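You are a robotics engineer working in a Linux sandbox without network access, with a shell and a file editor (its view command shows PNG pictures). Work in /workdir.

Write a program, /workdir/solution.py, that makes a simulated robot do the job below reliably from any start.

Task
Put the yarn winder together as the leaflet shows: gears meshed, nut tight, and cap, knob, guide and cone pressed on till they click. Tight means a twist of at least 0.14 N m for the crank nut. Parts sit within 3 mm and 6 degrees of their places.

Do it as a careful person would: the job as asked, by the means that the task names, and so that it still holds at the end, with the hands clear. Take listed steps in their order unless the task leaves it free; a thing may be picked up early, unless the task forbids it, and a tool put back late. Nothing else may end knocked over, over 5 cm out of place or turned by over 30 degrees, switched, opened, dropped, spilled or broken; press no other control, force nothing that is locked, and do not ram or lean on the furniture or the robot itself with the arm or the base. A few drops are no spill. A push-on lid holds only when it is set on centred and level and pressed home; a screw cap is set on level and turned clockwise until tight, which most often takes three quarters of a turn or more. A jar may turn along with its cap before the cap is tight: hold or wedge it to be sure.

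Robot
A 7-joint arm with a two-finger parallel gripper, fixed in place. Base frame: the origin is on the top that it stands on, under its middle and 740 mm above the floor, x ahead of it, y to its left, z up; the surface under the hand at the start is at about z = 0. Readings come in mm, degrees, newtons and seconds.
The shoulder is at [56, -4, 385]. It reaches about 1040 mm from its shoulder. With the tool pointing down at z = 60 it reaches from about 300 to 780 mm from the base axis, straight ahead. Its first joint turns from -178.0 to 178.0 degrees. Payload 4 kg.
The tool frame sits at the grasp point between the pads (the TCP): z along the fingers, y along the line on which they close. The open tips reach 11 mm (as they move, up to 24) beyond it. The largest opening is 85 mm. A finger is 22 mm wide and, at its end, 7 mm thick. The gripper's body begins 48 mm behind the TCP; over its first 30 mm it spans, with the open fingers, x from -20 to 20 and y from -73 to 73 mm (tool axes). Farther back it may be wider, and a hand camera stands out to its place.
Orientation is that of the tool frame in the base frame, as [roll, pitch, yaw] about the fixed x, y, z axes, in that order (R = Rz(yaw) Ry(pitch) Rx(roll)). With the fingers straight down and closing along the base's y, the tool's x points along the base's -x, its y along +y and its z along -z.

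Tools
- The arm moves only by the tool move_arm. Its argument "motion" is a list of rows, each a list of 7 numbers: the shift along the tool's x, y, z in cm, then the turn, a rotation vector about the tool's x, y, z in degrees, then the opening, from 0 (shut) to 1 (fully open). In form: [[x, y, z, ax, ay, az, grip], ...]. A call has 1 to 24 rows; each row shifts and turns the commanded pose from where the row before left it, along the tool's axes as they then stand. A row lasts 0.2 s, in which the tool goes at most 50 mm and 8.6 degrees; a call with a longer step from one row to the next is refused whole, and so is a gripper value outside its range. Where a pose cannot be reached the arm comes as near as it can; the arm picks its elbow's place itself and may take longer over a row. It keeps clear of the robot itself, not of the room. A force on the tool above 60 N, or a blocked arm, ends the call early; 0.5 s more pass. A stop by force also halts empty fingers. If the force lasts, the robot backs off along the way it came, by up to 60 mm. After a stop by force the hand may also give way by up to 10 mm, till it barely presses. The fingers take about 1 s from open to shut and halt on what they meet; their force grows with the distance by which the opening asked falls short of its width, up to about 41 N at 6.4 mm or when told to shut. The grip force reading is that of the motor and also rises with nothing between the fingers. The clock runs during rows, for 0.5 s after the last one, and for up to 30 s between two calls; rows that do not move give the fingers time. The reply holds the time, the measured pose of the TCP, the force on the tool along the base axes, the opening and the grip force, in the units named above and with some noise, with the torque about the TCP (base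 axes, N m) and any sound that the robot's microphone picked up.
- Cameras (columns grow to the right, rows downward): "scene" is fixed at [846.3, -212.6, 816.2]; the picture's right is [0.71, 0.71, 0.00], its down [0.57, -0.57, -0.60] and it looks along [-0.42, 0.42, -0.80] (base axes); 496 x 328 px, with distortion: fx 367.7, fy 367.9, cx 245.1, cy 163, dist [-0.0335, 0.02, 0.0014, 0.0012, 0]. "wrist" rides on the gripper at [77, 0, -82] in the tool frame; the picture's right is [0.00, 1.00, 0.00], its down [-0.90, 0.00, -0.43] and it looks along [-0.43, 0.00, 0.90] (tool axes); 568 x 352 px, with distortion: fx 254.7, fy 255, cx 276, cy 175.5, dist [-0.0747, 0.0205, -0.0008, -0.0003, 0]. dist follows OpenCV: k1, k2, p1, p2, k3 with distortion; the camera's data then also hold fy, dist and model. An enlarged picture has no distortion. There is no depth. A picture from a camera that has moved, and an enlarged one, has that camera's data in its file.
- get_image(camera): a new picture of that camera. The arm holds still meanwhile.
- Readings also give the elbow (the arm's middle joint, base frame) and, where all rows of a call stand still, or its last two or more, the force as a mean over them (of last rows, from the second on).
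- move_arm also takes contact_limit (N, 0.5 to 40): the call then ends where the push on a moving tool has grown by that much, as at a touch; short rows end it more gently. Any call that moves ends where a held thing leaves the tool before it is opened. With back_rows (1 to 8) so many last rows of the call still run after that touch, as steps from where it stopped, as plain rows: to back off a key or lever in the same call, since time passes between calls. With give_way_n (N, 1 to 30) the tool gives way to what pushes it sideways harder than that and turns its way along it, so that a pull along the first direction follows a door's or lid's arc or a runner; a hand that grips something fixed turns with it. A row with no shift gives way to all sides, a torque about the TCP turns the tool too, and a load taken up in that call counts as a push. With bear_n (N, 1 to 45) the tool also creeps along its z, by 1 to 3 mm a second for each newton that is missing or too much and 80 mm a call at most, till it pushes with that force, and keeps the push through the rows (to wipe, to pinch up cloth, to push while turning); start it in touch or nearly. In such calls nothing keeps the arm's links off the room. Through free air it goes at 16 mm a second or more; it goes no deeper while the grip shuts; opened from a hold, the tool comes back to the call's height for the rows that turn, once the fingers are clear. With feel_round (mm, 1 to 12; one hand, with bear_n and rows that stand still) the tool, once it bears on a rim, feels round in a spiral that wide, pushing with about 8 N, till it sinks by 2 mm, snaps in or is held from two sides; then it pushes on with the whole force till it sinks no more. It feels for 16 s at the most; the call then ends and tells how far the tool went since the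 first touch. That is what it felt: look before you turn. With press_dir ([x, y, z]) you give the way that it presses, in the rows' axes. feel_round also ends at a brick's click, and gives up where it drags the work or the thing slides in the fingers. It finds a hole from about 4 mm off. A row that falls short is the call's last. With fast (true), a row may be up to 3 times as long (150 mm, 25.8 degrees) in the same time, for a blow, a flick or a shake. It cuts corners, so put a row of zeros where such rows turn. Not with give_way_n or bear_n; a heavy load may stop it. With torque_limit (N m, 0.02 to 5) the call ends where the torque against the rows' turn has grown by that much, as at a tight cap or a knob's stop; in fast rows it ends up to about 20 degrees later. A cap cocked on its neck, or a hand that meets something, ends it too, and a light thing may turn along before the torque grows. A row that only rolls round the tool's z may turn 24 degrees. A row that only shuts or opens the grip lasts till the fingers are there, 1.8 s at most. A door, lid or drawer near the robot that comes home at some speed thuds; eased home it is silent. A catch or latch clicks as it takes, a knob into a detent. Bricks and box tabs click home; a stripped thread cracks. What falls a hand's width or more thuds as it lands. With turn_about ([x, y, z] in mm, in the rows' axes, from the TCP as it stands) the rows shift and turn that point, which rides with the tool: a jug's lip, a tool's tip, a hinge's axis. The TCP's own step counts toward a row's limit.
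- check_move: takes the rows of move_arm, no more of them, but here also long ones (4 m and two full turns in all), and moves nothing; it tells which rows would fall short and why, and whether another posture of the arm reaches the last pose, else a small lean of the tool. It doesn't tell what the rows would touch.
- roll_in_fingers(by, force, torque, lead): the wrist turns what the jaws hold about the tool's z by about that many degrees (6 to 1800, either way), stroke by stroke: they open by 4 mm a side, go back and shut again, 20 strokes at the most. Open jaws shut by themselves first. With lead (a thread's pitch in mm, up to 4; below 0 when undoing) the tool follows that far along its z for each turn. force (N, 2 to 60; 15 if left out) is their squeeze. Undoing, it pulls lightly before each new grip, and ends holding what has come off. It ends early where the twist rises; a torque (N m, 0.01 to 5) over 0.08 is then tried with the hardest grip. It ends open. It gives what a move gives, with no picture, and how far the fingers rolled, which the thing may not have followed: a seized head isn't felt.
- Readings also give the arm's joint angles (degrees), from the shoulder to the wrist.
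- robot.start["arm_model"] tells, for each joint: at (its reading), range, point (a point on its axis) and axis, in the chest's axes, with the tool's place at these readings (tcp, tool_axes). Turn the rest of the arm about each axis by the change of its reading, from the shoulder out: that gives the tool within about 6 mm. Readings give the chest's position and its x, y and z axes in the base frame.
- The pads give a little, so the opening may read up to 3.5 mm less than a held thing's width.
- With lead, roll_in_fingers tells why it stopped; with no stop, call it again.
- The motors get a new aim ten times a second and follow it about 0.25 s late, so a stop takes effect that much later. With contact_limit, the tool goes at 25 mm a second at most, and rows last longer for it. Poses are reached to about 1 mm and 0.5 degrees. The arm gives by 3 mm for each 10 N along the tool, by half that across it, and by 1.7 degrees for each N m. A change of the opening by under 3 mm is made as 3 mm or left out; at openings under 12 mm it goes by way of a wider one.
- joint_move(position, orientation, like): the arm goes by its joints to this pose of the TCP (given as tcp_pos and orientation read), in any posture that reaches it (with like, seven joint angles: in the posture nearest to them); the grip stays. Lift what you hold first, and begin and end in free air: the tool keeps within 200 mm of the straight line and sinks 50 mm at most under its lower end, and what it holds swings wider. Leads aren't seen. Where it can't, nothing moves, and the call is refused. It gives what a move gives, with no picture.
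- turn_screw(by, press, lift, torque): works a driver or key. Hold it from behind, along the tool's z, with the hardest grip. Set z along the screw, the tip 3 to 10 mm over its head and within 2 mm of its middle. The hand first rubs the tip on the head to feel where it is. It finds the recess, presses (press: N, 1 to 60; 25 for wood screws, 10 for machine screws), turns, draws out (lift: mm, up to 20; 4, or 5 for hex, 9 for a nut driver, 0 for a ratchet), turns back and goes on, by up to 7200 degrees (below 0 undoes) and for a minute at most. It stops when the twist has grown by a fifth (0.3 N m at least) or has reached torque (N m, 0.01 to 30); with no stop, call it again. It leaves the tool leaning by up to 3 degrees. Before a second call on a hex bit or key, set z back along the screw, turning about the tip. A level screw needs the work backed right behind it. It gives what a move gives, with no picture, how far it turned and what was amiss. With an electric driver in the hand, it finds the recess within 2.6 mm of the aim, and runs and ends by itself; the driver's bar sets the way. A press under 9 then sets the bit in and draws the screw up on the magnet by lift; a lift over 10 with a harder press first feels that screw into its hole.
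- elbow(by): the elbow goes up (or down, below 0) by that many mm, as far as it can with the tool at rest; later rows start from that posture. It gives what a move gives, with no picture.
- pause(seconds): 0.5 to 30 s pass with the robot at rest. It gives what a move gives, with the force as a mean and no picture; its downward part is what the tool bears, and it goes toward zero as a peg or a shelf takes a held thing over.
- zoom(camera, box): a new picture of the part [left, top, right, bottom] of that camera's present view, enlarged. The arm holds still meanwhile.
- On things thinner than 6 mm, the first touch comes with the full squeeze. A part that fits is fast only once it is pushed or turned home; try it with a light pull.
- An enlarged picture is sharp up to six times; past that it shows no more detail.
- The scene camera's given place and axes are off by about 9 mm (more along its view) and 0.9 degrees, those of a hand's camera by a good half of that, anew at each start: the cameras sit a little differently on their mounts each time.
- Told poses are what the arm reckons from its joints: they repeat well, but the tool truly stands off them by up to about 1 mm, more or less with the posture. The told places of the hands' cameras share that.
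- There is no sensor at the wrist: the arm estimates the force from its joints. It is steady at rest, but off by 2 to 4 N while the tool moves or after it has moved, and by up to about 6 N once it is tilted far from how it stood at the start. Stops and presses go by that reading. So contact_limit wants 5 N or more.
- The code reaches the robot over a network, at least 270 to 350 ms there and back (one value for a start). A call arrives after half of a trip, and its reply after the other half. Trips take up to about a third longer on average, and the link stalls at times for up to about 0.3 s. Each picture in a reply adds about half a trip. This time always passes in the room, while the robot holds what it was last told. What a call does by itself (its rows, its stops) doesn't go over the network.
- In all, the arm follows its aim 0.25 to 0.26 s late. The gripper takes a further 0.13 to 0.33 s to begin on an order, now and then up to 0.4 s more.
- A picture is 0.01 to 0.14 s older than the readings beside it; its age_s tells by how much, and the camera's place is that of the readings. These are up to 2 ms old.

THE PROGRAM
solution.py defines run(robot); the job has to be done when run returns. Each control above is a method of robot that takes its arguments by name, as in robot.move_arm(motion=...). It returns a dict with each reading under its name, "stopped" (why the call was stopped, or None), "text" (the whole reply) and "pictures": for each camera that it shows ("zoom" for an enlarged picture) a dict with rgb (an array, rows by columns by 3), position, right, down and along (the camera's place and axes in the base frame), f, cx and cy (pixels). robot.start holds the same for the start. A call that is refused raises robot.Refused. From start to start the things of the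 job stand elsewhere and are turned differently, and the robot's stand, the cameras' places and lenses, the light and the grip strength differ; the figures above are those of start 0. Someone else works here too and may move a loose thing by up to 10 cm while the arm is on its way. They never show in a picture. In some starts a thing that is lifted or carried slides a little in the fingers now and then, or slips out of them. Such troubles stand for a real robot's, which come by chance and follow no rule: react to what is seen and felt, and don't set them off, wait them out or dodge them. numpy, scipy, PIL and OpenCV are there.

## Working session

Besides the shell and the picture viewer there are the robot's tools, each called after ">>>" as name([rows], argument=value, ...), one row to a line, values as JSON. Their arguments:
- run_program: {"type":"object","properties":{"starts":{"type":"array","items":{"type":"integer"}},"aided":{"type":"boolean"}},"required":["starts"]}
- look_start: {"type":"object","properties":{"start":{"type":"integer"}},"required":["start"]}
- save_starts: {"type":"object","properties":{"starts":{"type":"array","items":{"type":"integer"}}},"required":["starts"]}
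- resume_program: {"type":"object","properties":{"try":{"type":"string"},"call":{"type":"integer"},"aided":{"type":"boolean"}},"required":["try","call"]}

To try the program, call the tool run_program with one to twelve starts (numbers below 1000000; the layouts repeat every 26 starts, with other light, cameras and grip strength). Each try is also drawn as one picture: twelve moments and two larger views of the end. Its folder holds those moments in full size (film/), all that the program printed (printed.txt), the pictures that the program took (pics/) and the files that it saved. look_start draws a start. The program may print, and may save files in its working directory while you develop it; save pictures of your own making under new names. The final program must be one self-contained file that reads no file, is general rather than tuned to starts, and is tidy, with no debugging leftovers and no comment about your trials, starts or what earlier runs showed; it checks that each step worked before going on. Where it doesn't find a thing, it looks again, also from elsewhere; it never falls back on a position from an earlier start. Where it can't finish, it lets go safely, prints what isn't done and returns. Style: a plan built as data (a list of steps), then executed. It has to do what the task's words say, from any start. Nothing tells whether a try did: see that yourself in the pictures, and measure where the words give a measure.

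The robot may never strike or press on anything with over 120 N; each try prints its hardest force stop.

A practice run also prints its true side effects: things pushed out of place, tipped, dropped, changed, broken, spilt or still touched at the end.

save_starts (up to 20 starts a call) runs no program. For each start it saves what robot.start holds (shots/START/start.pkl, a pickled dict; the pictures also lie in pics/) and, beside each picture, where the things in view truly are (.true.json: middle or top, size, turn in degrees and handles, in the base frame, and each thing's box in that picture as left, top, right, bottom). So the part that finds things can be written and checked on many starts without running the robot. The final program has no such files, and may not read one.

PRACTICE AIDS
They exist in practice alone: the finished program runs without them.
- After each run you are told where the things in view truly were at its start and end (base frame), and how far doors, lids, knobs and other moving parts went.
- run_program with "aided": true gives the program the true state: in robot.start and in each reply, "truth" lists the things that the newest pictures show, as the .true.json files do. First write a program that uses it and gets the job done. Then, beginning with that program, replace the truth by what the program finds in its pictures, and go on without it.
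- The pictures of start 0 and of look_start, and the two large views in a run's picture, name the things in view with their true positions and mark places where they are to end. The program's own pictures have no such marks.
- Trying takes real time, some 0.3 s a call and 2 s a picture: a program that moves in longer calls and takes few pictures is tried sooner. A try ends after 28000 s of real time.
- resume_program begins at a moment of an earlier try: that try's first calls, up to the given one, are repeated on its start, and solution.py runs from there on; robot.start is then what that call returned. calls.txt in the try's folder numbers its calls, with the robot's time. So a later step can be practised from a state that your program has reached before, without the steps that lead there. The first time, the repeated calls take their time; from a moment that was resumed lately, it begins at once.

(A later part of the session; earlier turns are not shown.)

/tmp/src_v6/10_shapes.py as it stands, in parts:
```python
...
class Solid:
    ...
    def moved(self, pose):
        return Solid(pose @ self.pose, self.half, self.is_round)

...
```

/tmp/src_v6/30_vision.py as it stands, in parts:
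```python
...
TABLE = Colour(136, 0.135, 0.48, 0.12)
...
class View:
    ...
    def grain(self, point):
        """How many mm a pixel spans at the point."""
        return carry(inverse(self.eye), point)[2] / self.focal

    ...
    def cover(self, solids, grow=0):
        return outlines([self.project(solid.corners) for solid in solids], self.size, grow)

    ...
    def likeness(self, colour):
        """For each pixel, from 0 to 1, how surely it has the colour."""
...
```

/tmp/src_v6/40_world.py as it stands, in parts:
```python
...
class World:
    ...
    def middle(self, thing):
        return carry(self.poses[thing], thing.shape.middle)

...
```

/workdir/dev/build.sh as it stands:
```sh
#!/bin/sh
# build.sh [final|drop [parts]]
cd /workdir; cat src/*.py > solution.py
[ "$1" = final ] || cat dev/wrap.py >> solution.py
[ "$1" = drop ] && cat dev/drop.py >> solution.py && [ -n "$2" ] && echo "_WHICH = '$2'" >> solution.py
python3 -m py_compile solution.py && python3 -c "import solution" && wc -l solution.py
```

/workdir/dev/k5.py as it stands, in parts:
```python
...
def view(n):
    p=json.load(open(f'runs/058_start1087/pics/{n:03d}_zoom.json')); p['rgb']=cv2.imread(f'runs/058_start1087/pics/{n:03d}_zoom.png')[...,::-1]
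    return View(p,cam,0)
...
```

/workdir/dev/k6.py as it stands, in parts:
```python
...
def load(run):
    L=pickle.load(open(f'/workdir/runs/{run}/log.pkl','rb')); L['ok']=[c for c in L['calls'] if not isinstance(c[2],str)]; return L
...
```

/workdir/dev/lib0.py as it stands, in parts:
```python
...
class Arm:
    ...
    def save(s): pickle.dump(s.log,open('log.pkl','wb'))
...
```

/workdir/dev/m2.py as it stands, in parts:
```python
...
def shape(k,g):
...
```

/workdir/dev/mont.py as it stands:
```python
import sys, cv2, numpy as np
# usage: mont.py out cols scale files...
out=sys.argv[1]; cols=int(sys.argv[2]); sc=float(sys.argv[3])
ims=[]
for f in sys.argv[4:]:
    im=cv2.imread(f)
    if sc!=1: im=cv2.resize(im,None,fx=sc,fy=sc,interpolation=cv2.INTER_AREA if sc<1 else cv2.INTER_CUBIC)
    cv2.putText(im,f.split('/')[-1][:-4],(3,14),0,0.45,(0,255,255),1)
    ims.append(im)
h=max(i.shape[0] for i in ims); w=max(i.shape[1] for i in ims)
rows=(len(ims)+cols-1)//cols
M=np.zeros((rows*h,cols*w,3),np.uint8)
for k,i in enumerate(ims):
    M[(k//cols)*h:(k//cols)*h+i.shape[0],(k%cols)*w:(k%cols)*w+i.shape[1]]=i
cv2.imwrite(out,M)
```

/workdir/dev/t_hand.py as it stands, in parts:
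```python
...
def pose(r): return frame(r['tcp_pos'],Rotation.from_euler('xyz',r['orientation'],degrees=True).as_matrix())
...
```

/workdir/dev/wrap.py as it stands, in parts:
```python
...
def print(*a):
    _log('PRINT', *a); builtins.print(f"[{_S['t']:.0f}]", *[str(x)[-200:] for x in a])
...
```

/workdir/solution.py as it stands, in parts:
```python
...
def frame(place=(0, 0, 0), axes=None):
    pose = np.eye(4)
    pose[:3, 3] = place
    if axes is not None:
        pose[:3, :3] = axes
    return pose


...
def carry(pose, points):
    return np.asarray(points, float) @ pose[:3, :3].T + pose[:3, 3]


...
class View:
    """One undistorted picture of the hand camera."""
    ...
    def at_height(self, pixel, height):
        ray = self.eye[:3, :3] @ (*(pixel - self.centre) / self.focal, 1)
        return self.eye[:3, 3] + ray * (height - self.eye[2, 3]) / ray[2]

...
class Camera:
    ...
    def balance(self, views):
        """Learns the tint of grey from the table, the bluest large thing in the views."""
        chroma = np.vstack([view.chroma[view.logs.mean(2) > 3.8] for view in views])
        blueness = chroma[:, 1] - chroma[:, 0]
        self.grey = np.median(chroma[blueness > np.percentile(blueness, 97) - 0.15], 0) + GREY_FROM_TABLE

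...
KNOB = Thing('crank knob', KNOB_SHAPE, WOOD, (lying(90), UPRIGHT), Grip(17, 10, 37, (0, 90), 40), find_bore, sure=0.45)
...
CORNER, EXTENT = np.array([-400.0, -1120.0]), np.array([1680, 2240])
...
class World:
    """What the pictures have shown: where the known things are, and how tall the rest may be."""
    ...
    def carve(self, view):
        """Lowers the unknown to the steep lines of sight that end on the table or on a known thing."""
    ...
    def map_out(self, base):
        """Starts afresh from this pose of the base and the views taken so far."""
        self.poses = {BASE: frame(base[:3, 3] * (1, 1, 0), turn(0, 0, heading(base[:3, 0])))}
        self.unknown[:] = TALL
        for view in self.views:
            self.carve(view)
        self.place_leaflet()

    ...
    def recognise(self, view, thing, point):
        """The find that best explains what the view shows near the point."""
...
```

View /workdir/out/k2.png

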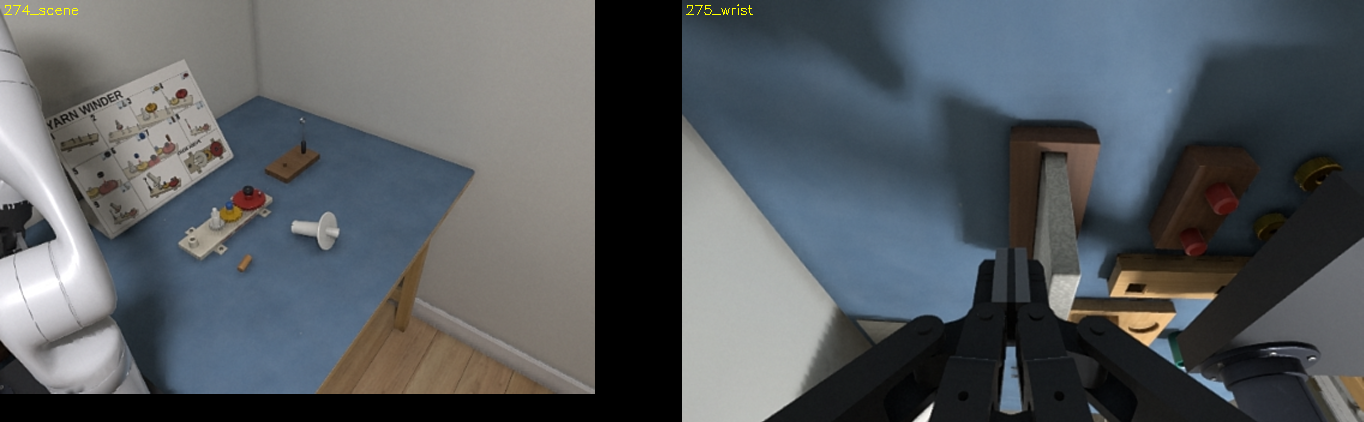

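```bash
cd /workdir && dev/build.sh && cat src/30_vision.py
```

```text
2225 solution.py


# --------------------------------------------------------------------------------------- vision

@dataclass(frozen=True)
class Colour:
    """A wedge about grey in the plane of log(red / green) and log(blue / green).

    `shades` bounds the log of its brightness against that of the table near it; with `gloss`,
    its dark faces may mirror the table's blue.
    """
    hue: float
    least: float
    most: float
    width: float
    flare: float = 0.0
    shades: tuple = None
    gloss: float = 0.0


TABLE = Colour(136, 0.135, 0.48, 0.12)
BLUE = Colour(134, 0.43, 2.0, 0.2)
BLACK = Colour(-55, -0.145, 0.16, 0.15, shades=(-9, -0.15), gloss=0.4)
GREY = Colour(-55, -0.145, 0.08, 0.08)
SHINY = Colour(-55, -0.235, 0.3, 0.15)
WHITE = Colour(-55, -0.145, 0.06, 0.08, shades=(-0.45, 9))
CREAM = Colour(-60, -0.145, 0.22, 0.08, shades=(-0.45, 9))
RED = Colour(-3, 0.2, 3.0, 0.03, 0.25)
YELLOW = Colour(-79, 0.35, 3.0, 0.02, 0.18)
WOOD = Colour(-52, 0.14, 0.7, 0.03, 0.22)
GREY_FROM_TABLE = np.array([0.205, -0.195], np.float32)


def picture_pose(picture):
    axes = np.array([picture['right'], picture['down'], picture['along']], float).T
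    return frame(picture['position'], Rotation.from_matrix(axes).as_matrix())


def sample(image, pixels):
    """The image's values at an array of pixels that has two axes before the last."""
    pixels = np.clip(pixels, -9, 9999).astype(np.float32)
    return cv2.remap(image, pixels[..., 0], pixels[..., 1], cv2.INTER_LINEAR)


def outlines(corners, size, grow=0):
    """A mask of the convex hulls of some sets of pixels."""
    mask = np.zeros(size, np.uint8)
    for pixels in corners:
        hull = cv2.convexHull(np.round(np.clip(pixels, -9999, 9999) * 8).astype(np.int32))
        cv2.fillConvexPoly(mask, hull, 1, shift=3)
    return (cv2.dilate(mask, np.ones((2 * grow + 1,) * 2)) if grow else mask) > 0


class View:
    """One undistorted picture of the hand camera."""

    def __init__(self, picture, camera, gap):
        self.camera, self.told = camera, picture_pose(picture)
        self.tool = self.told @ inverse(camera.place)
        self.hand = [solid.moved(self.tool) for solid in fingers(gap)]
        self.focal, self.centre = picture['f'], np.array([picture['cx'], picture['cy']])
        self.size = picture['rgb'].shape[:2]
        self.logs = np.log(cv2.GaussianBlur(np.asarray(picture['rgb'], np.float32), (0, 0), 0.8) + 8)
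        self.chroma = self.logs[..., ::2] - self.logs[..., 1:2]

    @property
    def eye(self):
        return self.told @ self.camera.error

    def project(self, points):
        local = carry(inverse(self.eye), points)
        return local[..., :2] / np.maximum(local[..., 2:], 1e-3) * self.focal + self.centre

    def shows(self, points, blockers=(), border=3):
        """Which points lie in the picture with neither the hand nor a blocker in front."""
        pixels, eye = self.project(points), self.eye[:3, 3]
        seen = ((pixels >= border) & (pixels < np.array(self.size[::-1]) - 1 - border)).all(-1)
        for solid in (*self.hand, *blockers):
            seen[seen] = ~solid.hides(points[seen], eye)
        return seen

    def grain(self, point):
        """How many mm a pixel spans at the point."""
        return carry(inverse(self.eye), point)[2] / self.focal

    def at_height(self, pixel, height):
        ray = self.eye[:3, :3] @ (*(pixel - self.centre) / self.focal, 1)
        return self.eye[:3, 3] + ray * (height - self.eye[2, 3]) / ray[2]

    def cover(self, solids, grow=0):
        return outlines([self.project(solid.corners) for solid in solids], self.size, grow)

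    def shade(self):
        """The log of each pixel's brightness against that of the table near it."""
        light, table = self.logs.mean(2), self.likeness(TABLE) + 1e-4
        sums = cv2.GaussianBlur(cv2.resize(np.dstack([light * table, table]), (48, 30), interpolation=cv2.INTER_AREA),
                                (0, 0), self.focal / 100)
        return light - cv2.resize(sums[..., 0] / sums[..., 1], self.size[::-1])

    def likeness(self, colour):
        """For each pixel, from 0 to 1, how surely it has the colour."""
        axes = turn(0, 0, colour.hue)[:2, :2].astype(np.float32)
        along, across = cv2.split(cv2.transform(self.chroma - self.camera.grey, axes.T))
        least = colour.least + (colour.gloss * np.clip(self.shade + 0.5, -0.6, 0) if colour.gloss else 0)
        inside = np.minimum(np.minimum(along - least, colour.most - along),
                            colour.width + colour.flare * along - np.abs(across))
        if colour.shades:
            inside = np.minimum(inside, 0.2 * np.minimum(self.shade - colour.shades[0], colour.shades[1] - self.shade))
        return np.clip(0.5 + inside / 0.04, 0, 1)


class Camera:
    """The hand camera, with the error of its told place and the tint in which it shows grey."""

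    def __init__(self, arm):
        picture = arm.robot.start['pictures']['wrist']
        self.arm = arm
        self.place = inverse(arm.pose) @ picture_pose(picture)
        self.error = frame()
        self.grey = None
        self.lens = np.array([[picture['f'], 0, picture['cx']], [0, picture['f'], picture['cy']], [0, 0, 1]])
        self.distortion = np.array(picture.get('dist', np.zeros(5)), float)
        self.size = np.array(picture['rgb'].shape[1::-1])

    def take(self, corners):
        reply = self.arm.call('zoom', camera='wrist', box=[int(round(c)) for c in corners])
        return View(reply['pictures']['zoom'], self, self.arm.gap)

    def wide(self):
        return self.take([0, 0, *self.size])

    def close(self, point, radius):
        """An enlarged picture of a ball about the point."""
        local = carry(inverse(self.arm.pose @ self.place @ self.error), point)
        local[2] = max(local[2], 0.5 * length(local))
        pixel = cv2.projectPoints(local[None], np.zeros(3), np.zeros(3), self.lens, self.distortion)[0][0, 0]
        half = self.size * np.clip(self.lens[0, 0] * radius * length(local) / local[2] ** 2 / self.size[1], 1 / 12, 0.5)
        pixel = np.clip(pixel, half, self.size - half)
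        return self.take([*pixel - half, *pixel + half])

    def balance(self, views):
        """Learns the tint of grey from the table, the bluest large thing in the views."""
        chroma = np.vstack([view.chroma[view.logs.mean(2) > 3.8] for view in views])
        blueness = chroma[:, 1] - chroma[:, 0]
        self.grey = np.median(chroma[blueness > np.percentile(blueness, 97) - 0.15], 0) + GREY_FROM_TABLE

    def calibrate(self, measured, marks):
        """Fits the error so that all views agree on a thing that stands on the table.

        `measured` lists each view with the pose that it shows; `marks` are points of the thing.
        Gives the pose that they agree on, and the misfit that is left.
        """
        seen = [(view, view.project(carry(pose, marks)), view.grain(pose[:3, 3])) for view, pose in measured]
        guess = frame(measured[0][1][:3, 3] * (1, 1, 0), turn(0, 0, heading(measured[0][1][:3, 0])))
        slack = np.array([5, 5, 6, 0.6, 0.6, 0.6, 30, 30, 0.5, 0.1, 0.1, 5])

        def misfit(errors):
            self.error = frame(errors[:3], turn(*errors[3:6]))
            points = carry(guess @ frame(errors[6:9], turn(*errors[9:])), marks)
            offsets = [(view.project(points) - pixels) * grain for view, pixels, grain in seen]
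            return np.r_[errors / slack, np.ravel(offsets) / 0.4]

        errors = optimize.least_squares(misfit, np.zeros(12)).x
        return guess @ frame(errors[6:9], turn(*errors[9:])), np.sqrt(np.mean(misfit(errors) ** 2))


@dataclass
class Find:
    """A fitted pose, the share of its edges that were found, and their number beyond chance."""
    pose: np.ndarray = None
    score: float = 0.0
    support: float = -math.inf

    def beats(self, other):
        """Whether this is so much the better fit that chance does not explain it."""
        return self.support > other.support + 4 and self.score > 1.3 * other.score


def find_edges(view, like, shape, pose, reach, blockers):
    """Seeks the shape's edges within `reach` mm of where the pose puts them.

    Gives for each edge point in view its place, the direction of the search, the offset found
    and a weight, and also what share of the points was in view.
    """
    eye = view.eye[:3, 3]
    points, tangents, outward = shape.edges(carry(inverse(pose), eye))
    points = carry(pose, points)
    seen = view.shows(points, blockers)
    points, tangents, outward = points[seen], tangents[seen] @ pose[:3, :3].T, outward[seen] @ pose[:3, :3].T
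    if len(points) < 4:
        return np.zeros((0, 3)), np.zeros((0, 3)), np.zeros(0), np.zeros(0), 0.0
    across = unit(np.cross(points - eye, tangents))
    across[(across * outward).sum(1) < 0] *= -1
    grain = view.grain(points.mean(0))
    reach = max(reach, 2 * grain)
    count = math.ceil(2 * reach / grain) + 6
    offsets = np.arange(-count, count + 1) * grain / 2
    pixels = view.project(points)
    strides = view.project(points + across) - pixels
    lines = pixels[:, None] + strides[:, None] * offsets[:, None]
    aside = unit(strides[:, None, ::-1] * (1, -1))
    profiles = np.mean([sample(view.logs, lines + aside * k) for k in (-1.5, 0, 1.5)], 0)
    slope = np.linalg.norm(profiles[:, 6:-4] - profiles[:, 4:-6], axis=2)
    before, peak, after = slope[:, :-2], slope[:, 1:-1], slope[:, 2:]
    colours = sample(like, lines)
    inner, outer = colours[:, :-12], colours[:, 12:]
    fitting = np.where(outward.any(1)[:, None], (0.15 + 0.85 * inner) * (1 - 0.35 * outer), 0.7)
    weights = np.clip((peak - 0.015) / 0.07, 0, 1) * fitting * (peak >= after) * (peak > before)
    offsets = offsets[6:-6]
    best = np.arange(len(points)), (weights * np.exp(-(offsets / reach) ** 2)).argmax(1)
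    bend = np.minimum(before[best] - 2 * peak[best] + after[best], -1e-9)
    found = offsets[best[1]] + np.clip((before[best] - after[best]) / bend, -1, 1) * grain / 4
    return points, across, found, weights[best], seen.mean()


def fit(thing, pose, views, slack, blockers=(), axes=np.eye(3), reaches=(4, 2, 1, 0.6)):
    """Moves the pose until the thing's edges lie on those in the views.

    `slack` says how far it may be off along and about `axes`.
    """
    likes = [view.likeness(thing.colour) for view in views]
    stiffness, total = 1 / np.square(slack), np.zeros(6)
    for reach in reaches:
        pivot = carry(pose, thing.shape.middle)
        rows, offsets, weights, grains, shares = [], [], [], [], []
        for view, like in zip(views, likes):
            points, across, found, weight, share = find_edges(view, like, thing.shape, pose, reach, blockers)
            rows.append(np.c_[across @ axes, np.radians(np.cross(points - pivot, across) @ axes)])
            offsets.append(found)
            weights.append(weight)
            grains.append(np.full(len(found), view.grain(pivot)))
            shares.append(share)
        rows, offsets, weights, grains = map(np.concatenate, (rows, offsets, weights, grains))
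        if len(rows) < 8:
            return Find(pose)
        noise, step = np.maximum(0.25, 0.7 * grains), np.zeros(6)
        for spread in np.linspace(reach, reach / 4, 8):
            trust = weights / (1 + ((offsets - rows @ step) / np.maximum(spread, noise)) ** 2) ** 2 / (2 * noise) ** 2
            step = np.linalg.solve(rows.T @ (rows * trust[:, None]) + np.diag(stiffness),
                                   rows.T @ (offsets * trust) - stiffness * total)
        total += step
        pose = frame(pivot + axes @ step[:3], turn(*axes @ step[3:])) @ shifted(pose, -pivot)
    agreement = weights * np.exp(-((offsets - rows @ step) / (2 * noise)) ** 2)
    return Find(pose, agreement.mean() * min(1.0, 2 * max(shares)), (agreement - 0.22).sum())


def match_silhouettes(view, evidence, shape, poses):
    """Slides each pose, at its height, to where its silhouette takes in the most evidence.

    The poses share the place of their middle. Gives them best first, each with its mean evidence.
    """
    cells = 64
    middle = carry(poses[0], shape.middle)
    scale = shape.radius / 16 / view.grain(middle)
    corner = view.project(middle) - scale * cells / 2
    patch = sample(cv2.GaussianBlur(evidence, (0, 0), scale / 2.5),
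                   corner + scale * np.dstack(np.meshgrid(*[np.arange(cells)] * 2)))
    corners = [(view.project(carry_each(poses, solid.corners)) - corner) / scale for solid in shape.bulk]
    stamps = np.array([outlines(pixels, (cells, cells)) for pixels in zip(*corners)], np.float32)
    sums = fft.irfft2(fft.rfft2(patch) * fft.rfft2(stamps).conj())
    sums = np.roll(sums, (14, 14), (1, 2))[:, :29, :29].reshape(len(poses), -1)
    matches = []
    for i in np.argsort(-sums.max(1))[:200]:
        down, right = np.array(divmod(sums[i].argmax(), 29)) - 14
        was = carry(poses[i], shape.middle)
        now = view.at_height(view.project(was) + scale * np.array([right, down]), was[2])
        matches.append((shifted(poses[i], now - was), sums[i].max() / stamps[i].sum()))
    return matches
```

>>> run_program(starts=[1112], aided=true)

```text
start 1112: the program ran to its end; ended at 887 s after 353 calls; force stops 0; side effects: none; picture: runs/065_start1112/film.png
truly, at the start (base frame, mm): small gear middle [333.0, 225.0, 27.0], turned -32.0 degrees; idler gear middle [395.0, 358.0, 12.0], turned -113.0 degrees; crank gear middle [189.0, 195.0, 13.0], turned 43.0 degrees; crank nut middle [868.0, 66.0, 8.0], turned -40.0 degrees; axle cap middle [727.0, 26.0, 8.0], turned -171.0 degrees; crank knob middle [436.0, 121.0, 9.0], turned -167.0 degrees; yarn guide middle [847.0, 261.0, 69.0], turned -1.0 degrees; winding cone middle [582.0, 343.0, 38.0], turned 165.0 degrees; leaflet middle [520.0, 523.0, 133.0], turned 0.0 degrees; flower painting middle [15.0, 355.0, 60.0], turned 0.0 degrees
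truly, at the end (base frame, mm): small gear middle [480.0, 245.0, 45.0], turned -61.0 degrees; idler gear middle [525.0, 245.0, 30.0], turned -151.0 degrees; crank gear middle [593.0, 245.0, 31.0], turned -35.0 degrees; crank nut middle [593.0, 245.0, 50.0], turned -41.0 degrees; axle cap middle [525.0, 245.0, 51.0], turned -108.0 degrees; crank knob middle [616.0, 229.0, 48.0], turned -54.0 degrees; yarn guide middle [405.0, 245.0, 82.0], turned 0.0 degrees; winding cone middle [485.0, 246.0, 114.0], turned -167.0 degrees; leaflet middle [520.0, 523.0, 133.0], turned 0.0 degrees; peg block middle [798.0, 262.0, 17.0], turned -1.0 degrees
[808] press on the cone: the winding cone is not where it was seen
END 887
```

```bash
cd /workdir; ls -t dev | head -50; grep -n "knob" runs/065_start1112/log.txt | head -20; grep -n calib runs/065_start1112/log.txt; P=runs/063_start1112/pics; python3 - <<'EOF'
import json,glob
for f in sorted(glob.glob('/workdir/runs/063_start1112/pics/*_zoom.json'))[:45]:
    j=json.load(open(f))
    print(f[-13:-10], [round(v) for v in j['position']], [round(v,2) for v in j['along']], round(j['f']), end=' | ')
EOF
```

```text
drop.py
k9.py
k8.py
k7.py
k6.py
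wrap.py
k5.py
k4.py
k3.py
k2.py
k1.py
resume2.py
near7.py
near6.py
near.py
near5.py
under.py
near4.py
near3.py
near2.py
plate2.py
plate.py
g14.py
g13.py
g12.py
g11.py
g10.py
g9.py
g8.py
g7.py
c6.py
c5.py
v13.py
askew.py
g6.py
g5.py
g4.py
g3.py
x3.py
g2.py
g1.py
v12.py
build.sh
v11.py
resume.py
v10.py
v9.py
v8.py
chk.py
d6.py
52:[ 109.2 #54] recognise crank knob [ 82.8 382.5   8.5] s=0.21 sup=-1 at [ 79.8 361.7   8.5] tilt 89.9 err [-356.2  240.7   -0.5] ttilt 90
53:[ 109.2 #55] recognise crank knob [ 82.8 245.6   8.5] s=0.36 sup=8 at [ 85.5 238.    8.4] tilt 90.0 err [-350.5  117.    -0.6] ttilt 90
60:[ 124.9 #62] recognise crank knob [434.8 121.7   8.5] s=0.70 sup=44 at [434.  120.7   8.3] tilt 89.9 err [-2.  -0.3 -0.7] ttilt 90
261:[ 632.4 #230] ===== press on the knob cpu 77
265:[ 638.8 #233] inspect crank knob
266:[ 638.8 #233] look for crank knob [434.  120.7   8.3] 230.0
269:[ 645.0 #236] recognise crank knob [434.  120.7   8.3] s=0.95 sup=40 at [435.8 120.4   8.2] tilt 90.2 err [-0.2 -0.6 -0.8] ttilt 90
270:[ 645.0 #237] TAKE crank knob cost 102 width 40 tilts 10 5 to [279.7 343.6   8.5] hold [-17.2   3.   20. ]
273:[ 655.6 #240] measure crank knob s=0.90 sup=38 at [435.6 120.5   8.2] tilt 90.2 err [-0.4 -0.5 -0.8] ttilt 90 moved [-0.18, 0.02, -0.01] [-0.   0.   0.8]
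287:[ 678.4 #252] inspect crank knob
288:[ 678.4 #252] look for crank knob [295.9 332.3   8. ] 230.0
291:[ 683.8 #255] recognise crank knob [295.9 332.3   8. ] s=0.89 sup=38 at [295.8 331.2   8.5] tilt 89.6 err [-0.2 -0.8 -0.5] ttilt 90
292:[ 683.8 #256] TAKE crank knob cost 48 width 17 tilts 27 63 to [615.5 227.5  28. ] hold [-19.9   0.   34.8]
295:[ 689.6 #259] measure crank knob s=0.96 sup=45 at [295.3 331.5   8.6] tilt 89.1 err [-0.7 -0.5 -0.4] ttilt 90 moved [-0.5, 0.33, 0.11] [-0.3 -0.4 -0.5]
13:[  13.4 #8] ===== calibrate the camera cpu 30
26:[  76.5 #29] calib [  0.8  -2.  -12.3] [-0.11, 0.19, 0.05] base [525.2 244.6  -0.1] -0.38 0.33
27:[  76.5 #29] calib [  0.8  -1.9 -12.4] [-0.09, 0.2, 0.06] base [525.2 244.6  -0.1] -0.4 0.32
28:[  76.5 #29] calib [  0.8  -1.9 -12.4] [-0.08, 0.2, 0.06] base [525.2 244.6  -0.1] -0.4 0.32
004 [231, 245, 581] [0.38, 0.22, -0.9] 237 | 006 [358, 26, 582] [0.4, -0.15, -0.9] 237 | 009 [271, -212, 582] [0.15, -0.4, -0.9] 237 | 016 [389, 261, 263] [0.62, -0.15, -0.77] 237 | 017 [389, 261, 263] [0.62, -0.15, -0.77] 543 | 018 [389, 261, 263] [0.62, -0.15, -0.77] 775 | 019 [389, 261, 263] [0.62, -0.15, -0.77] 939 | 024 [636, 304, 263] [-0.56, -0.33, -0.76] 237 | 026 [636, 304, 263] [-0.56, -0.33, -0.76] 896 | 027 [636, 304, 263] [-0.56, -0.33, -0.76] 755 | 028 [636, 304, 263] [-0.56, -0.33, -0.76] 544 | 032 [495, 106, 263] [0.14, 0.62, -0.77] 237 | 033 [495, 106, 263] [0.14, 0.62, -0.77] 706 | 034 [495, 106, 263] [0.14, 0.62, -0.77] 808 | 035 [495, 106, 263] [0.14, 0.62, -0.77] 814 | 036 [495, 106, 263] [0.14, 0.62, -0.77] 237 | 038 [495, 106, 263] [0.14, 0.62, -0.77] 380 | 039 [495, 106, 263] [0.14, 0.62, -0.77] 328 | 040 [495, 106, 263] [0.14, 0.62, -0.77] 607 | 041 [495, 106, 263] [0.14, 0.62, -0.77] 1055 | 042 [495, 106, 263] [0.14, 0.62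, -0.77] 617 | 043 [495, 106, 263] [0.14, 0.62, -0.77] 1113 | 047 [339, 108, 300] [-0.56, 0.32, -0.76] 237 | 048 [339, 108, 300] [-0.56, 0.32, -0.76] 890 | 049 [339, 108, 300] [-0.56, 0.32, -0.76] 1059 | 050 [339, 108, 300] [-0.56, 0.32, -0.76] 1488 | 051 [339, 108, 300] [-0.56, 0.32, -0.76] 1477 | 052 [339, 108, 300] [-0.56, 0.32, -0.76] 1490 | 057 [709, 111, 311] [0.32, 0.56, -0.76] 237 | 058 [709, 111, 311] [0.32, 0.56, -0.76] 496 | 060 [709, 111, 311] [0.32, 0.56, -0.76] 570 | 061 [709, 111, 311] [0.32, 0.56, -0.76] 1499 | 062 [709, 111, 311] [0.32, 0.56, -0.76] 1050 | 066 [579, -65, 302] [0.56, 0.33, -0.76] 237 | 067 [579, -65, 303] [0.56, 0.33, -0.76] 1511 | 071 [575, 232, 237] [0.0, 0.65, -0.76] 438 | 072 [575, 232, 237] [0.0, 0.65, -0.76] 237 | 076 [620, 416, 183] [-0.16, -0.39, -0.91] 325 | 099 [274, 326, 227] [0.33, -0.56, -0.76] 758 | 100 [274, 326, 227] [0.33, -0.56, -0.76] 237 | 104 [312, 299, 179] [0.11, -0.41, -0.9] 583 | 108 [432, 282, 226] [-0.56, -0.33, -0.76] 754 | 109 [432, 282, 226] [-0.56, -0.33, -0.76] 237 | 110 [432, 282, 226] [-0.56, -0.33, -0.76] 650 | 113 [409, 187, 227] [-0.33, 0.56, -0.76] 758 | 
```

```bash
cd /workdir && cat > dev/m1.py <<'EOF'
import sys, json, glob, pickle
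sys.path.insert(0, '/workdir')
import numpy as np, cv2
from PIL import Image
from solution import *
import solution as S
def pic(run, n):
    j = json.load(open(f'{run}/pics/{n}.json')); j['rgb'] = np.array(Image.open(f'{run}/pics/{n}.png').convert('RGB')); return j
class Cam(Camera):
    def __init__(s, place): s.place = place; s.error = frame(); s.grey = None
if __name__ == '__main__':
    run = 'runs/063_start1112'
    L = pickle.load(open('runs/065_start1112/log.pkl', 'rb'))
    C = L['ckpt'][3]
    cam = Cam(C['cam']['place'])
    V = lambda n: View(pic(run, f'{n:03d}_zoom'), cam, 0)
    views = [V(n) for n in (4, 6, 9)]
    cam.balance(views); cam.error = C['error']
    w = World(cam); w.views = views + [V(n) for n in (16, 24, 32)]
    w.map_out(C['poses']['base'])
    def show(tag):
        i0, j0 = int((-100 - CORNER[0]) / 8), int((310 - CORNER[1]) / 8)
        print(tag); print('     ', *[f'{CORNER[0] + (i + .5) * 8:4.0f}' for i in range(i0, i0 + 28)])
        for j in range(j0, j0 + 12): print(f'{CORNER[1] + (j + .5) * 8:5.0f}', *[f'{w.unknown[i, j]:4.0f}' for i in range(i0, i0 + 28)])
    show('map')
    for n in (48, 49, 50, 51, 52):
        v = V(n); p = v.at_height(v.centre, 8.5); p = v.at_height(np.array(v.size[::-1]) / 2, 8.5)
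        f = w.recognise(v, KNOB, p)
        print(n, p, f.score, f.support, None if f.pose is None else carry(f.pose, KNOB.shape.middle))
    w.carve(V(47)); show('47')
    w.carve(V(271)); show('271')
EOF
python3 dev/m1.py; P=runs/063_start1112/pics; python3 dev/mont.py out/k.png 3 0.75 $P/004_zoom.png $P/024_zoom.png $P/047_zoom.png $P/051_zoom.png $P/052_zoom.png $P/271_zoom.png
```

```text
[0] map
[0]       -100  -92  -84  -76  -68  -60  -52  -44  -36  -28  -20  -12   -4    4   12   20   28   36   44   52   60   68   76   84   92  100  108  116
[0]   308  900  900  900  900  900  900  900  900  900  900  900  900  900  900  900  900  900  900  900  900  -99  -99  -99  -99  -99  -99  -99  -99
[0]   316  900  900  900  900  900  900  900  900  900  900  900  900  900  900  900  900  900  900  900  900  -99  -99  -99  -99  -99  -99  -99  -99
[0]   324  900  900  900  900  900  900  900  900  900  900  900  900  900  900  900  900  900  900  900  900  -99  900  900  900  900  -99  -99  -99
[0]   332  900  900  900  900  900  900  900  900  900  900  900  900  900  900  900  900  900  900  900  900  900  900  900  900  900  240  -99  -99
[0]   340  900  900  900  900  900  900  900  900  900  900  900  900  900  900  900  900  900  900  900  900  900  900  900  900  210  210  -99  -99
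[0]   348  900  900  900  900  900  900  900  900  900  900  900  900  900  900  900  900  900  900  900  900  900  900  180  180  180  180  -99  -99
[0]   356  900  900  900  900  900  900  900  900  900  900  900  900  900  900  900  900  900  900  900  900  900  150  150  150  150  150  -99  -99
[0]   364  900  900  900  900  900  900  900  900  900  900  900  900  900  900  900  900  900  900  900  900  120  120  120  120  120  120  -99  -99
[0]   372  900  900  900  900  900  900  900  900  900  900  900  900  900  900  900  900  900  900   90   90   90   90   90   90   90   90  -99  -99
[0]   380  900  900  900  900  900  900  900  900  900  900  900  900  900  900  900  900  900   60   60   60   60   60   45   60   60   60  -99  -99
[0]   388  900  900  900  900  900  900  900  900  900  900  900  900  900  900  900   30   30   30   30   30   30   15   30   15   30  -99  -99  -99
[0]   396  900  900  900  900  900  900  900  900  900  900  900  900  900  900  -99  -99  -99  -99  -99  -99  -99  -99  -99  -99  -99  -99  -99  -99Traceback (most recent call last):
  File "/workdir/dev/m1.py", line 28, in <module>
    f = w.recognise(v, KNOB, p)
  File "/workdir/solution.py", line 2137, in new
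    if after: after(self, r, *a, **k)
              ~~~~~^^^^^^^^^^^^^^^^^^
  File "/workdir/solution.py", line 2162, in _rec
    _log('recognise', thing.name, np.array(point), _desc(thing, r)); _S['fits'].append((view.n, thing.name, r.pose, r.score, view.camera.error))
                                                                                        ^^^^^^
AttributeError: 'View' object has no attribute 'n'
```

View /workdir/out/k.png

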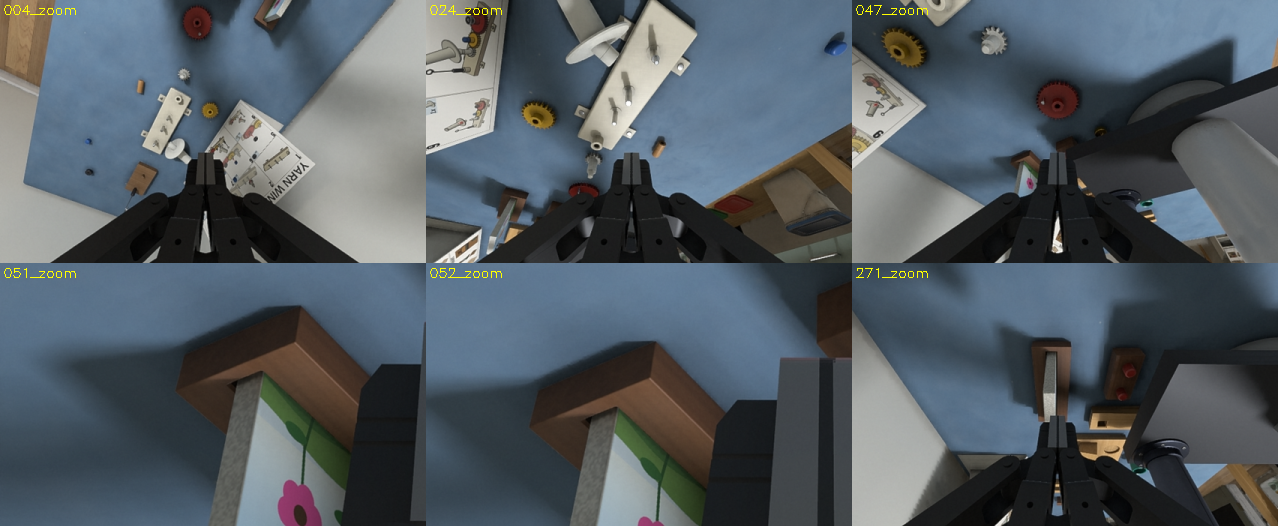

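```bash
cd /workdir && dev/build.sh final && cat >> dev/m1.py <<'EOF'
    w2 = World(cam); w2.poses = dict(w.poses)
    import matplotlib
EOF
sed -i '$d' dev/m1.py; sed -i '$d' dev/m1.py; cat >> dev/m1.py <<'EOF'
    ims = []
    for n in (47, 271, 4, 24):
        v = V(n); rgb = pic(run, f'{n:03d}_zoom')['rgb'].copy()
        free = cv2.morphologyEx(np.uint8(v.likeness(TABLE) > 0.5), cv2.MORPH_CLOSE, np.ones((3, 3), np.uint8))
        _, labels, stats, _ = cv2.connectedComponentsWithStats(free)
        free = (labels > 0) & (stats[labels, cv2.CC_STAT_AREA] > 1500)
        rgb[free] = rgb[free] * (0.5, 1, 0.5)
        ims.append(rgb)
    Image.fromarray(np.vstack([np.hstack(ims[:2]), np.hstack(ims[2:])])).save('out/k.png')
EOF
python3 dev/m1.py | tail -34
```

```text
2118 solution.py
  396  900  900  900  900  900  900  900  900  900  900  900  900  900  900  -99  -99  -99  -99  -99  -99  -99  -99  -99  -99  -99  -99  -99  -99
48 [194.06412086 192.18559045   8.5       ] 0.0 -inf None
49 [384.4417433  324.08613806   8.5       ] 0.0 -inf None
50 [104.19953433 358.26423874   8.5       ] 0.1965168322668667 -2.301350437847066 [ 79.49115547 360.99216493   8.48275895]
51 [ 80.68636251 384.24681781   8.5       ] 0.19698371868697523 -2.2555955686764277 [ 79.55142888 360.62561996   8.49723027]
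52 [ 84.13177981 344.50208016   8.5       ] 0.48955587472110695 15.90379660854531 [ 65.7070734  345.74354919   8.3841981 ]
47
      -100  -92  -84  -76  -68  -60  -52  -44  -36  -28  -20  -12   -4    4   12   20   28   36   44   52   60   68   76   84   92  100  108  116
  308  900  900  900  900  900  900  900  900  900  900  900  900  900  900  900  900  900  900  900  900  -99  -99  -99  -99  -99  -99  -99  -99
  316  900  900  900  900  900  900  900  900  900  900  900  900  900  900  900  900  900  900  900  900  -99  -99  -99  -99  -99  -99  -99  -99
  324  900  900  900  900  900  900  900  900  900  900  900  900  900  900  900  900  900  900  900  900  -99  900  -99  -99  -99  -99  -99  -99
  332  900  900  900  900  900  900  900  900  900  900  900  900  900  900  900  900  900  900  900  900  900  900  900  900  900  240  -99  -99
  340  900  900  900  900  900  900  900  900  900  900  900  900  900  900  900  900  900  900  900  900  900  900  900  900  210  210  -99  -99
  348  900  900  900  900  900  900  900  900  900  900  900  900  900  900  900  900  900  900  900  900  900  900  180  180  180  180  -99  -99
  356  900  900  900  900  900  900  900  900  900  900  900  900  900  900  900  900  900  900  900  900  900  150  150  150  150   60  -99  -99
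  364  900  900  900  900  900  900  900  900  900  900  900  900  900  900  900  900  900  900  900  900  120  120  120  120   45   60  -99  -99
  372  900  900  900  900  900  900  900  900  900  900  900  900  900  900  900  900  900  900   90   90   90   90   90   60   45   45  -99  -99
  380  900  900  900  900  900  900  900  900  900  900  900  900  900  900  900  900  900   60   60   60   60   60   30   30   30   30  -99  -99
  388  900  900  900  900  900  900  900  900  900  900  900  900  900  900  900   30   30   30   30   30   30   15   30   15   30  -99  -99  -99
  396  900  900  900  900  900  900  900  900  900  900  900  900  900  900  -99  -99  -99  -99  -99  -99  -99  -99  -99  -99  -99  -99  -99  -99
271
      -100  -92  -84  -76  -68  -60  -52  -44  -36  -28  -20  -12   -4    4   12   20   28   36   44   52   60   68   76   84   92  100  108  116
  308  900  900  900  900  -99  -99  -99  -99  -99  -99  -99  -99  -99  -99  -99  -99  -99  -99  -99  -99  -99  -99  -99  -99  -99  -99  -99  -99
  316  900  900  900  900  -99  -99  -99  -99  -99  -99  -99  -99  -99  -99  -99  -99  -99  -99  -99  -99  -99  -99  -99  -99  -99  -99  -99  -99
  324  900  900  900  900  900  900  -99  -99   15   15   15   15   15   30   30   30   45   45   30   30  -99   15  -99  -99  -99  -99  -99  -99
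  332  900  900  900  900  900  900  900  900  900  900  900  900  900  900  900  900  900  900  900  900  105  120  120  120  120  135  -99  -99
  340  900  900  900  900  900  900  900  900  900  900  900  900  900  900  900  900  900  900  900  900  900  900  900  900  210  210  -99  -99
  348  900  900  900  900  900  900  900  900  900  900  900  900  900  900  900  900  900  900  900  900  900  900  180  180  180  180  -99  -99
  356  900  900  900  900  900  900  900  900  900  900  900  900  900  900  900  900  900  900  900  900  900  150  150  150  150   60  -99  -99
  364  900  900  900  900  900  900  900  900  900  900  900  900  900  900  900  900  900  900  900  900  120  120  120  120   45   60  -99  -99
  372  900  900  900  900  900  900  900  900  900  900  900  900  900  900  900  900  900  900   90   90   90   90   90   60   45   45  -99  -99
  380  900  900  900  900  900  900  900  900  900  900  900   60   60   75   75   75   75   60   60   60   60   60   30   30   30   30  -99  -99
  388  900  900  900  900   15   15   15   30   30   30   30   15   30   30   30   15   30   15   30   15   30   15   15   15   15  -99  -99  -99
  396  -99  -99  -99  -99  -99  -99  -99  -99  -99  -99  -99  -99  -99  -99  -99  -99  -99  -99  -99  -99  -99  -99  -99  -99  -99  -99  -99  -99
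```

View /workdir/out/k.png

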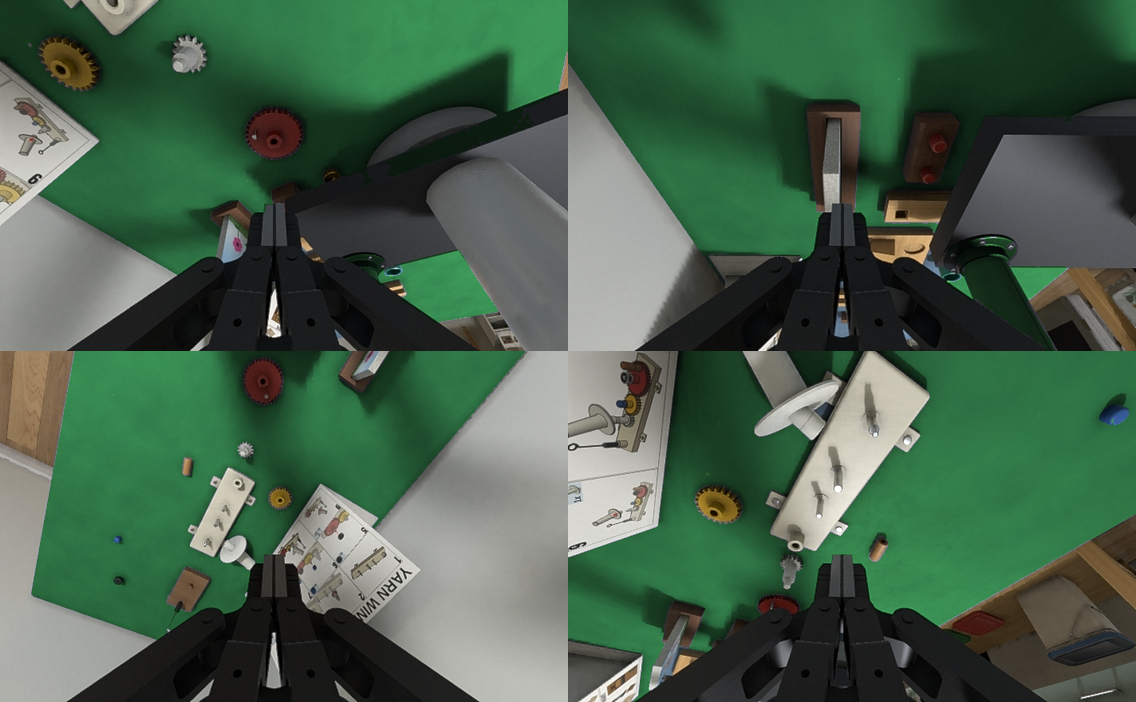

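```bash
cd /workdir && cat > dev/m2.py <<'EOF'
import sys; sys.path.insert(0, '/workdir/dev')
from m1 import *
run = 'runs/063_start1112'
L = pickle.load(open('runs/065_start1112/log.pkl', 'rb')); C = L['ckpt'][3]
cam = Cam(C['cam']['place']); V = lambda n: View(pic(run, f'{n:03d}_zoom'), cam, 0)
views = [V(n) for n in (4, 6, 9)]; cam.balance(views); cam.error = C['error']
w = World(cam); w.views = views + [V(n) for n in (16, 24, 32)]; w.map_out(C['poses']['base'])
def show(tag):
    i0, j0 = int((0 - CORNER[0]) / 8), int((320 - CORNER[1]) / 8)
    print(tag); print('     ', *[f'{CORNER[0] + (i + .5) * 8:4.0f}' for i in range(i0, i0 + 16)])
    for j in range(j0, j0 + 9): print(f'{CORNER[1] + (j + .5) * 8:5.0f}', *[f'{w.unknown[i, j]:4.0f}' for i in range(i0, i0 + 16)])
def ring(view, thing, pose, known):
    solids = [s.moved(pose) for s in thing.shape.solids]
    g = math.ceil(2.5 / view.grain(pose[:3, 3]))
    r = view.cover(solids, 3 * g) & ~view.cover([*solids, *view.hand, *known], g)
    return view.likeness(TABLE)[r].mean() if r.any() else 1
v = V(52); f = w.recognise(v, KNOB, np.array([84., 344.5, 8.5])); print(f.score, ring(v, KNOB, f.pose, []))
w.poses[KNOB] = f.pose; w.doubted.discard(KNOB); w.carve(V(47)); show('47 with fake')
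w.doubted.add(KNOB); v = V(270); f = w.recognise(v, KNOB, w.middle(KNOB)); print(f.score, f.support, carry(f.pose, KNOB.shape.middle), ring(v, KNOB, f.pose, []))
w.poses[KNOB] = f.pose; w.doubted.discard(KNOB); w.carve(V(271)); show('271 with fake')
EOF
python3 dev/m2.py; ls runs/*/log.pkl | wc -l; du -sh runs | tail -1; ls -t runs/*/log.pkl | head -100 | cut -d/ -f2 | tr '\n' ' '; cat dev/k5.py | head -40
```

```text
0.49330442470212676 0.0
47 with fake
         4   12   20   28   36   44   52   60   68   76   84   92  100  108  116  124
  324  900  900  900  900  900  900  900  -99  900  -99  -99  -99  -99  -99  -99  -99
  332  900  900  900  900  900  900  900  900  -99  -99  -99  -99   15  -99  -99  -99
  340  900  900  900  900  900  900  900  -99  -99  -99  -99  -99   15  -99  -99  -99
  348  900  900  900  900  900  -99  -99  -99  -99  -99  -99  -99   15  -99  -99  -99
  356  900  900  900  900  -99  -99  -99  -99  -99  -99  -99  -99   60  -99  -99  -99
  364  900  900  900  -99  -99  -99  -99  -99  -99  -99  -99   45   60  -99  -99  -99
  372  900  900  -99  -99  -99  -99  -99  -99  -99  -99   60   45   45  -99  -99  -99
  380  900  900  900  -99  -99   60  -99  -99   60   30   30   30   30  -99  -99  -99
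  388  900  900   30   30   30   30   30   30   15   30   15   30  -99  -99  -99  -99
0.559956164880868 28.55631784999291 [ 77.4044595  365.60112157   8.50830796] 0.24405313
271 with fake
         4   12   20   28   36   44   52   60   68   76   84   92  100  108  116  124
  324   30   30   30   45   45   30   30  -99   15  -99  -99  -99  -99  -99  -99  -99
  332  900  900  900  900  900  900  900  105  -99  -99  -99  -99   15  -99  -99  -99
  340  900  900  900  900  900  900  900  -99  -99  -99  -99  -99   15  -99  -99  -99
  348  900  900  900  900  900  -99  -99  -99  -99  -99  -99  -99   15  -99  -99  -99
  356  900  900  900  900  -99  -99  -99  -99  -99  -99  -99  -99   30  -99  -99  -99
  364  900  900  900  -99  -99  -99  -99  -99  -99  -99  -99   15   30  -99  -99  -99
  372  900  900  -99  -99  -99  -99  -99  -99  -99  -99  -99   15   30  -99  -99  -99
  380   75   75   75  -99  -99   60  -99  -99  -99  -99  -99   15   30  -99  -99  -99
  388   30   30   15   30   15   30   15  -99  -99  -99  -99   15  -99  -99  -99  -99
205
16G	runs
065_start1112 061_start570 061_start567 061_start579 061_start584 061_start562 061_start587 060_start567 060_start576 060_start584 060_start562 060_start570 060_start579 059_start1087 055_start312 054_start1066 054_start312 053_start468 053_start546 053_start520 053_start494 052_start546 052_start494 052_start468 052_start520 051_start378 051_start390 051_start442 051_start416 051_start404 050_start338 050_start326 050_start364 050_start324 050_start332 050_start343 049_start306 049_start286 049_start272 049_start312 049_start280 049_start300 049_start274 049_start317 049_start298 049_start260 049_start291 049_start265 047_start1038 047_start1047 047_start1041 044_start258 044_start259 044_start255 044_start248 044_start247 044_start241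 044_start251 044_start243 044_start256 044_start244 044_start240 044_start257 041_start1004 039_start236 039_start231 038_start192 037_start215 037_start221 037_start229 037_start209 037_start213 037_start208 037_start216 037_start222 037_start207 037_start214 036_start189 035_start191 035_start190 035_start188 035_start206 035_start189 035_start192 034_start181 034_start180 034_start187 034_start185 034_start183 034_start184 033_start176 033_start165 033_start170 033_start168 033_start164 033_start172 033_start169 033_start166 033_start173 033_start178 import sys,pickle,types,json,glob,dataclasses
sys.path.insert(0,'/tmp'); import sol5 as S, numpy as np, cv2
from sol5 import *
np.set_printoptions(suppress=True,precision=2,linewidth=200)
L=pickle.load(open('runs/059_start1087/log.pkl','rb')); C=L['ckpt'][2]
cam=types.SimpleNamespace(place=C['cam']['place'],error=C['error'],grey=C['grey'])
object.__setattr__(GUIDE,'settle',None)
def view(n):
    p=json.load(open(f'runs/058_start1087/pics/{n:03d}_zoom.json')); p['rgb']=cv2.imread(f'runs/058_start1087/pics/{n:03d}_zoom.png')[...,::-1]
    return View(p,cam,0)
w=World(cam); w.poses={BASE:C['poses']['base'],LEAFLET:C['poses']['leaflet']}
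for n in (412,417,422,424,428,433,438,443,448,455,460,465,470,476,482,487,492,498,503,509):
    v=view(n); w.fallen={GUIDE} if n>90 else set()
    pt=v.at_height(np.array(v.size[::-1])/2,10 if n>90 else 38)
    pts=sorted(w.sightings(v,GUIDE),key=lambda p:length(p-pt))[:1]
    for p in [pt]+pts:
        f=w.recognise(v,GUIDE,p)
        if f.pose is None: print(n,'none'); continue
        bulk=GUIDE.shape.bulk[0].moved(f.pose)
        g=sample(v.likeness(GREY),v.project((bulk.corners+bulk.pose[:3,3])/2)[None]).mean()
        print(n,p,f'score {f.score:.2f} grey {g:.2f} tilt {angle_between(f.pose[:3,2],UP):.0f}',bulk.pose[:3,3],'<<<' if f.score>0.27 else '')
```

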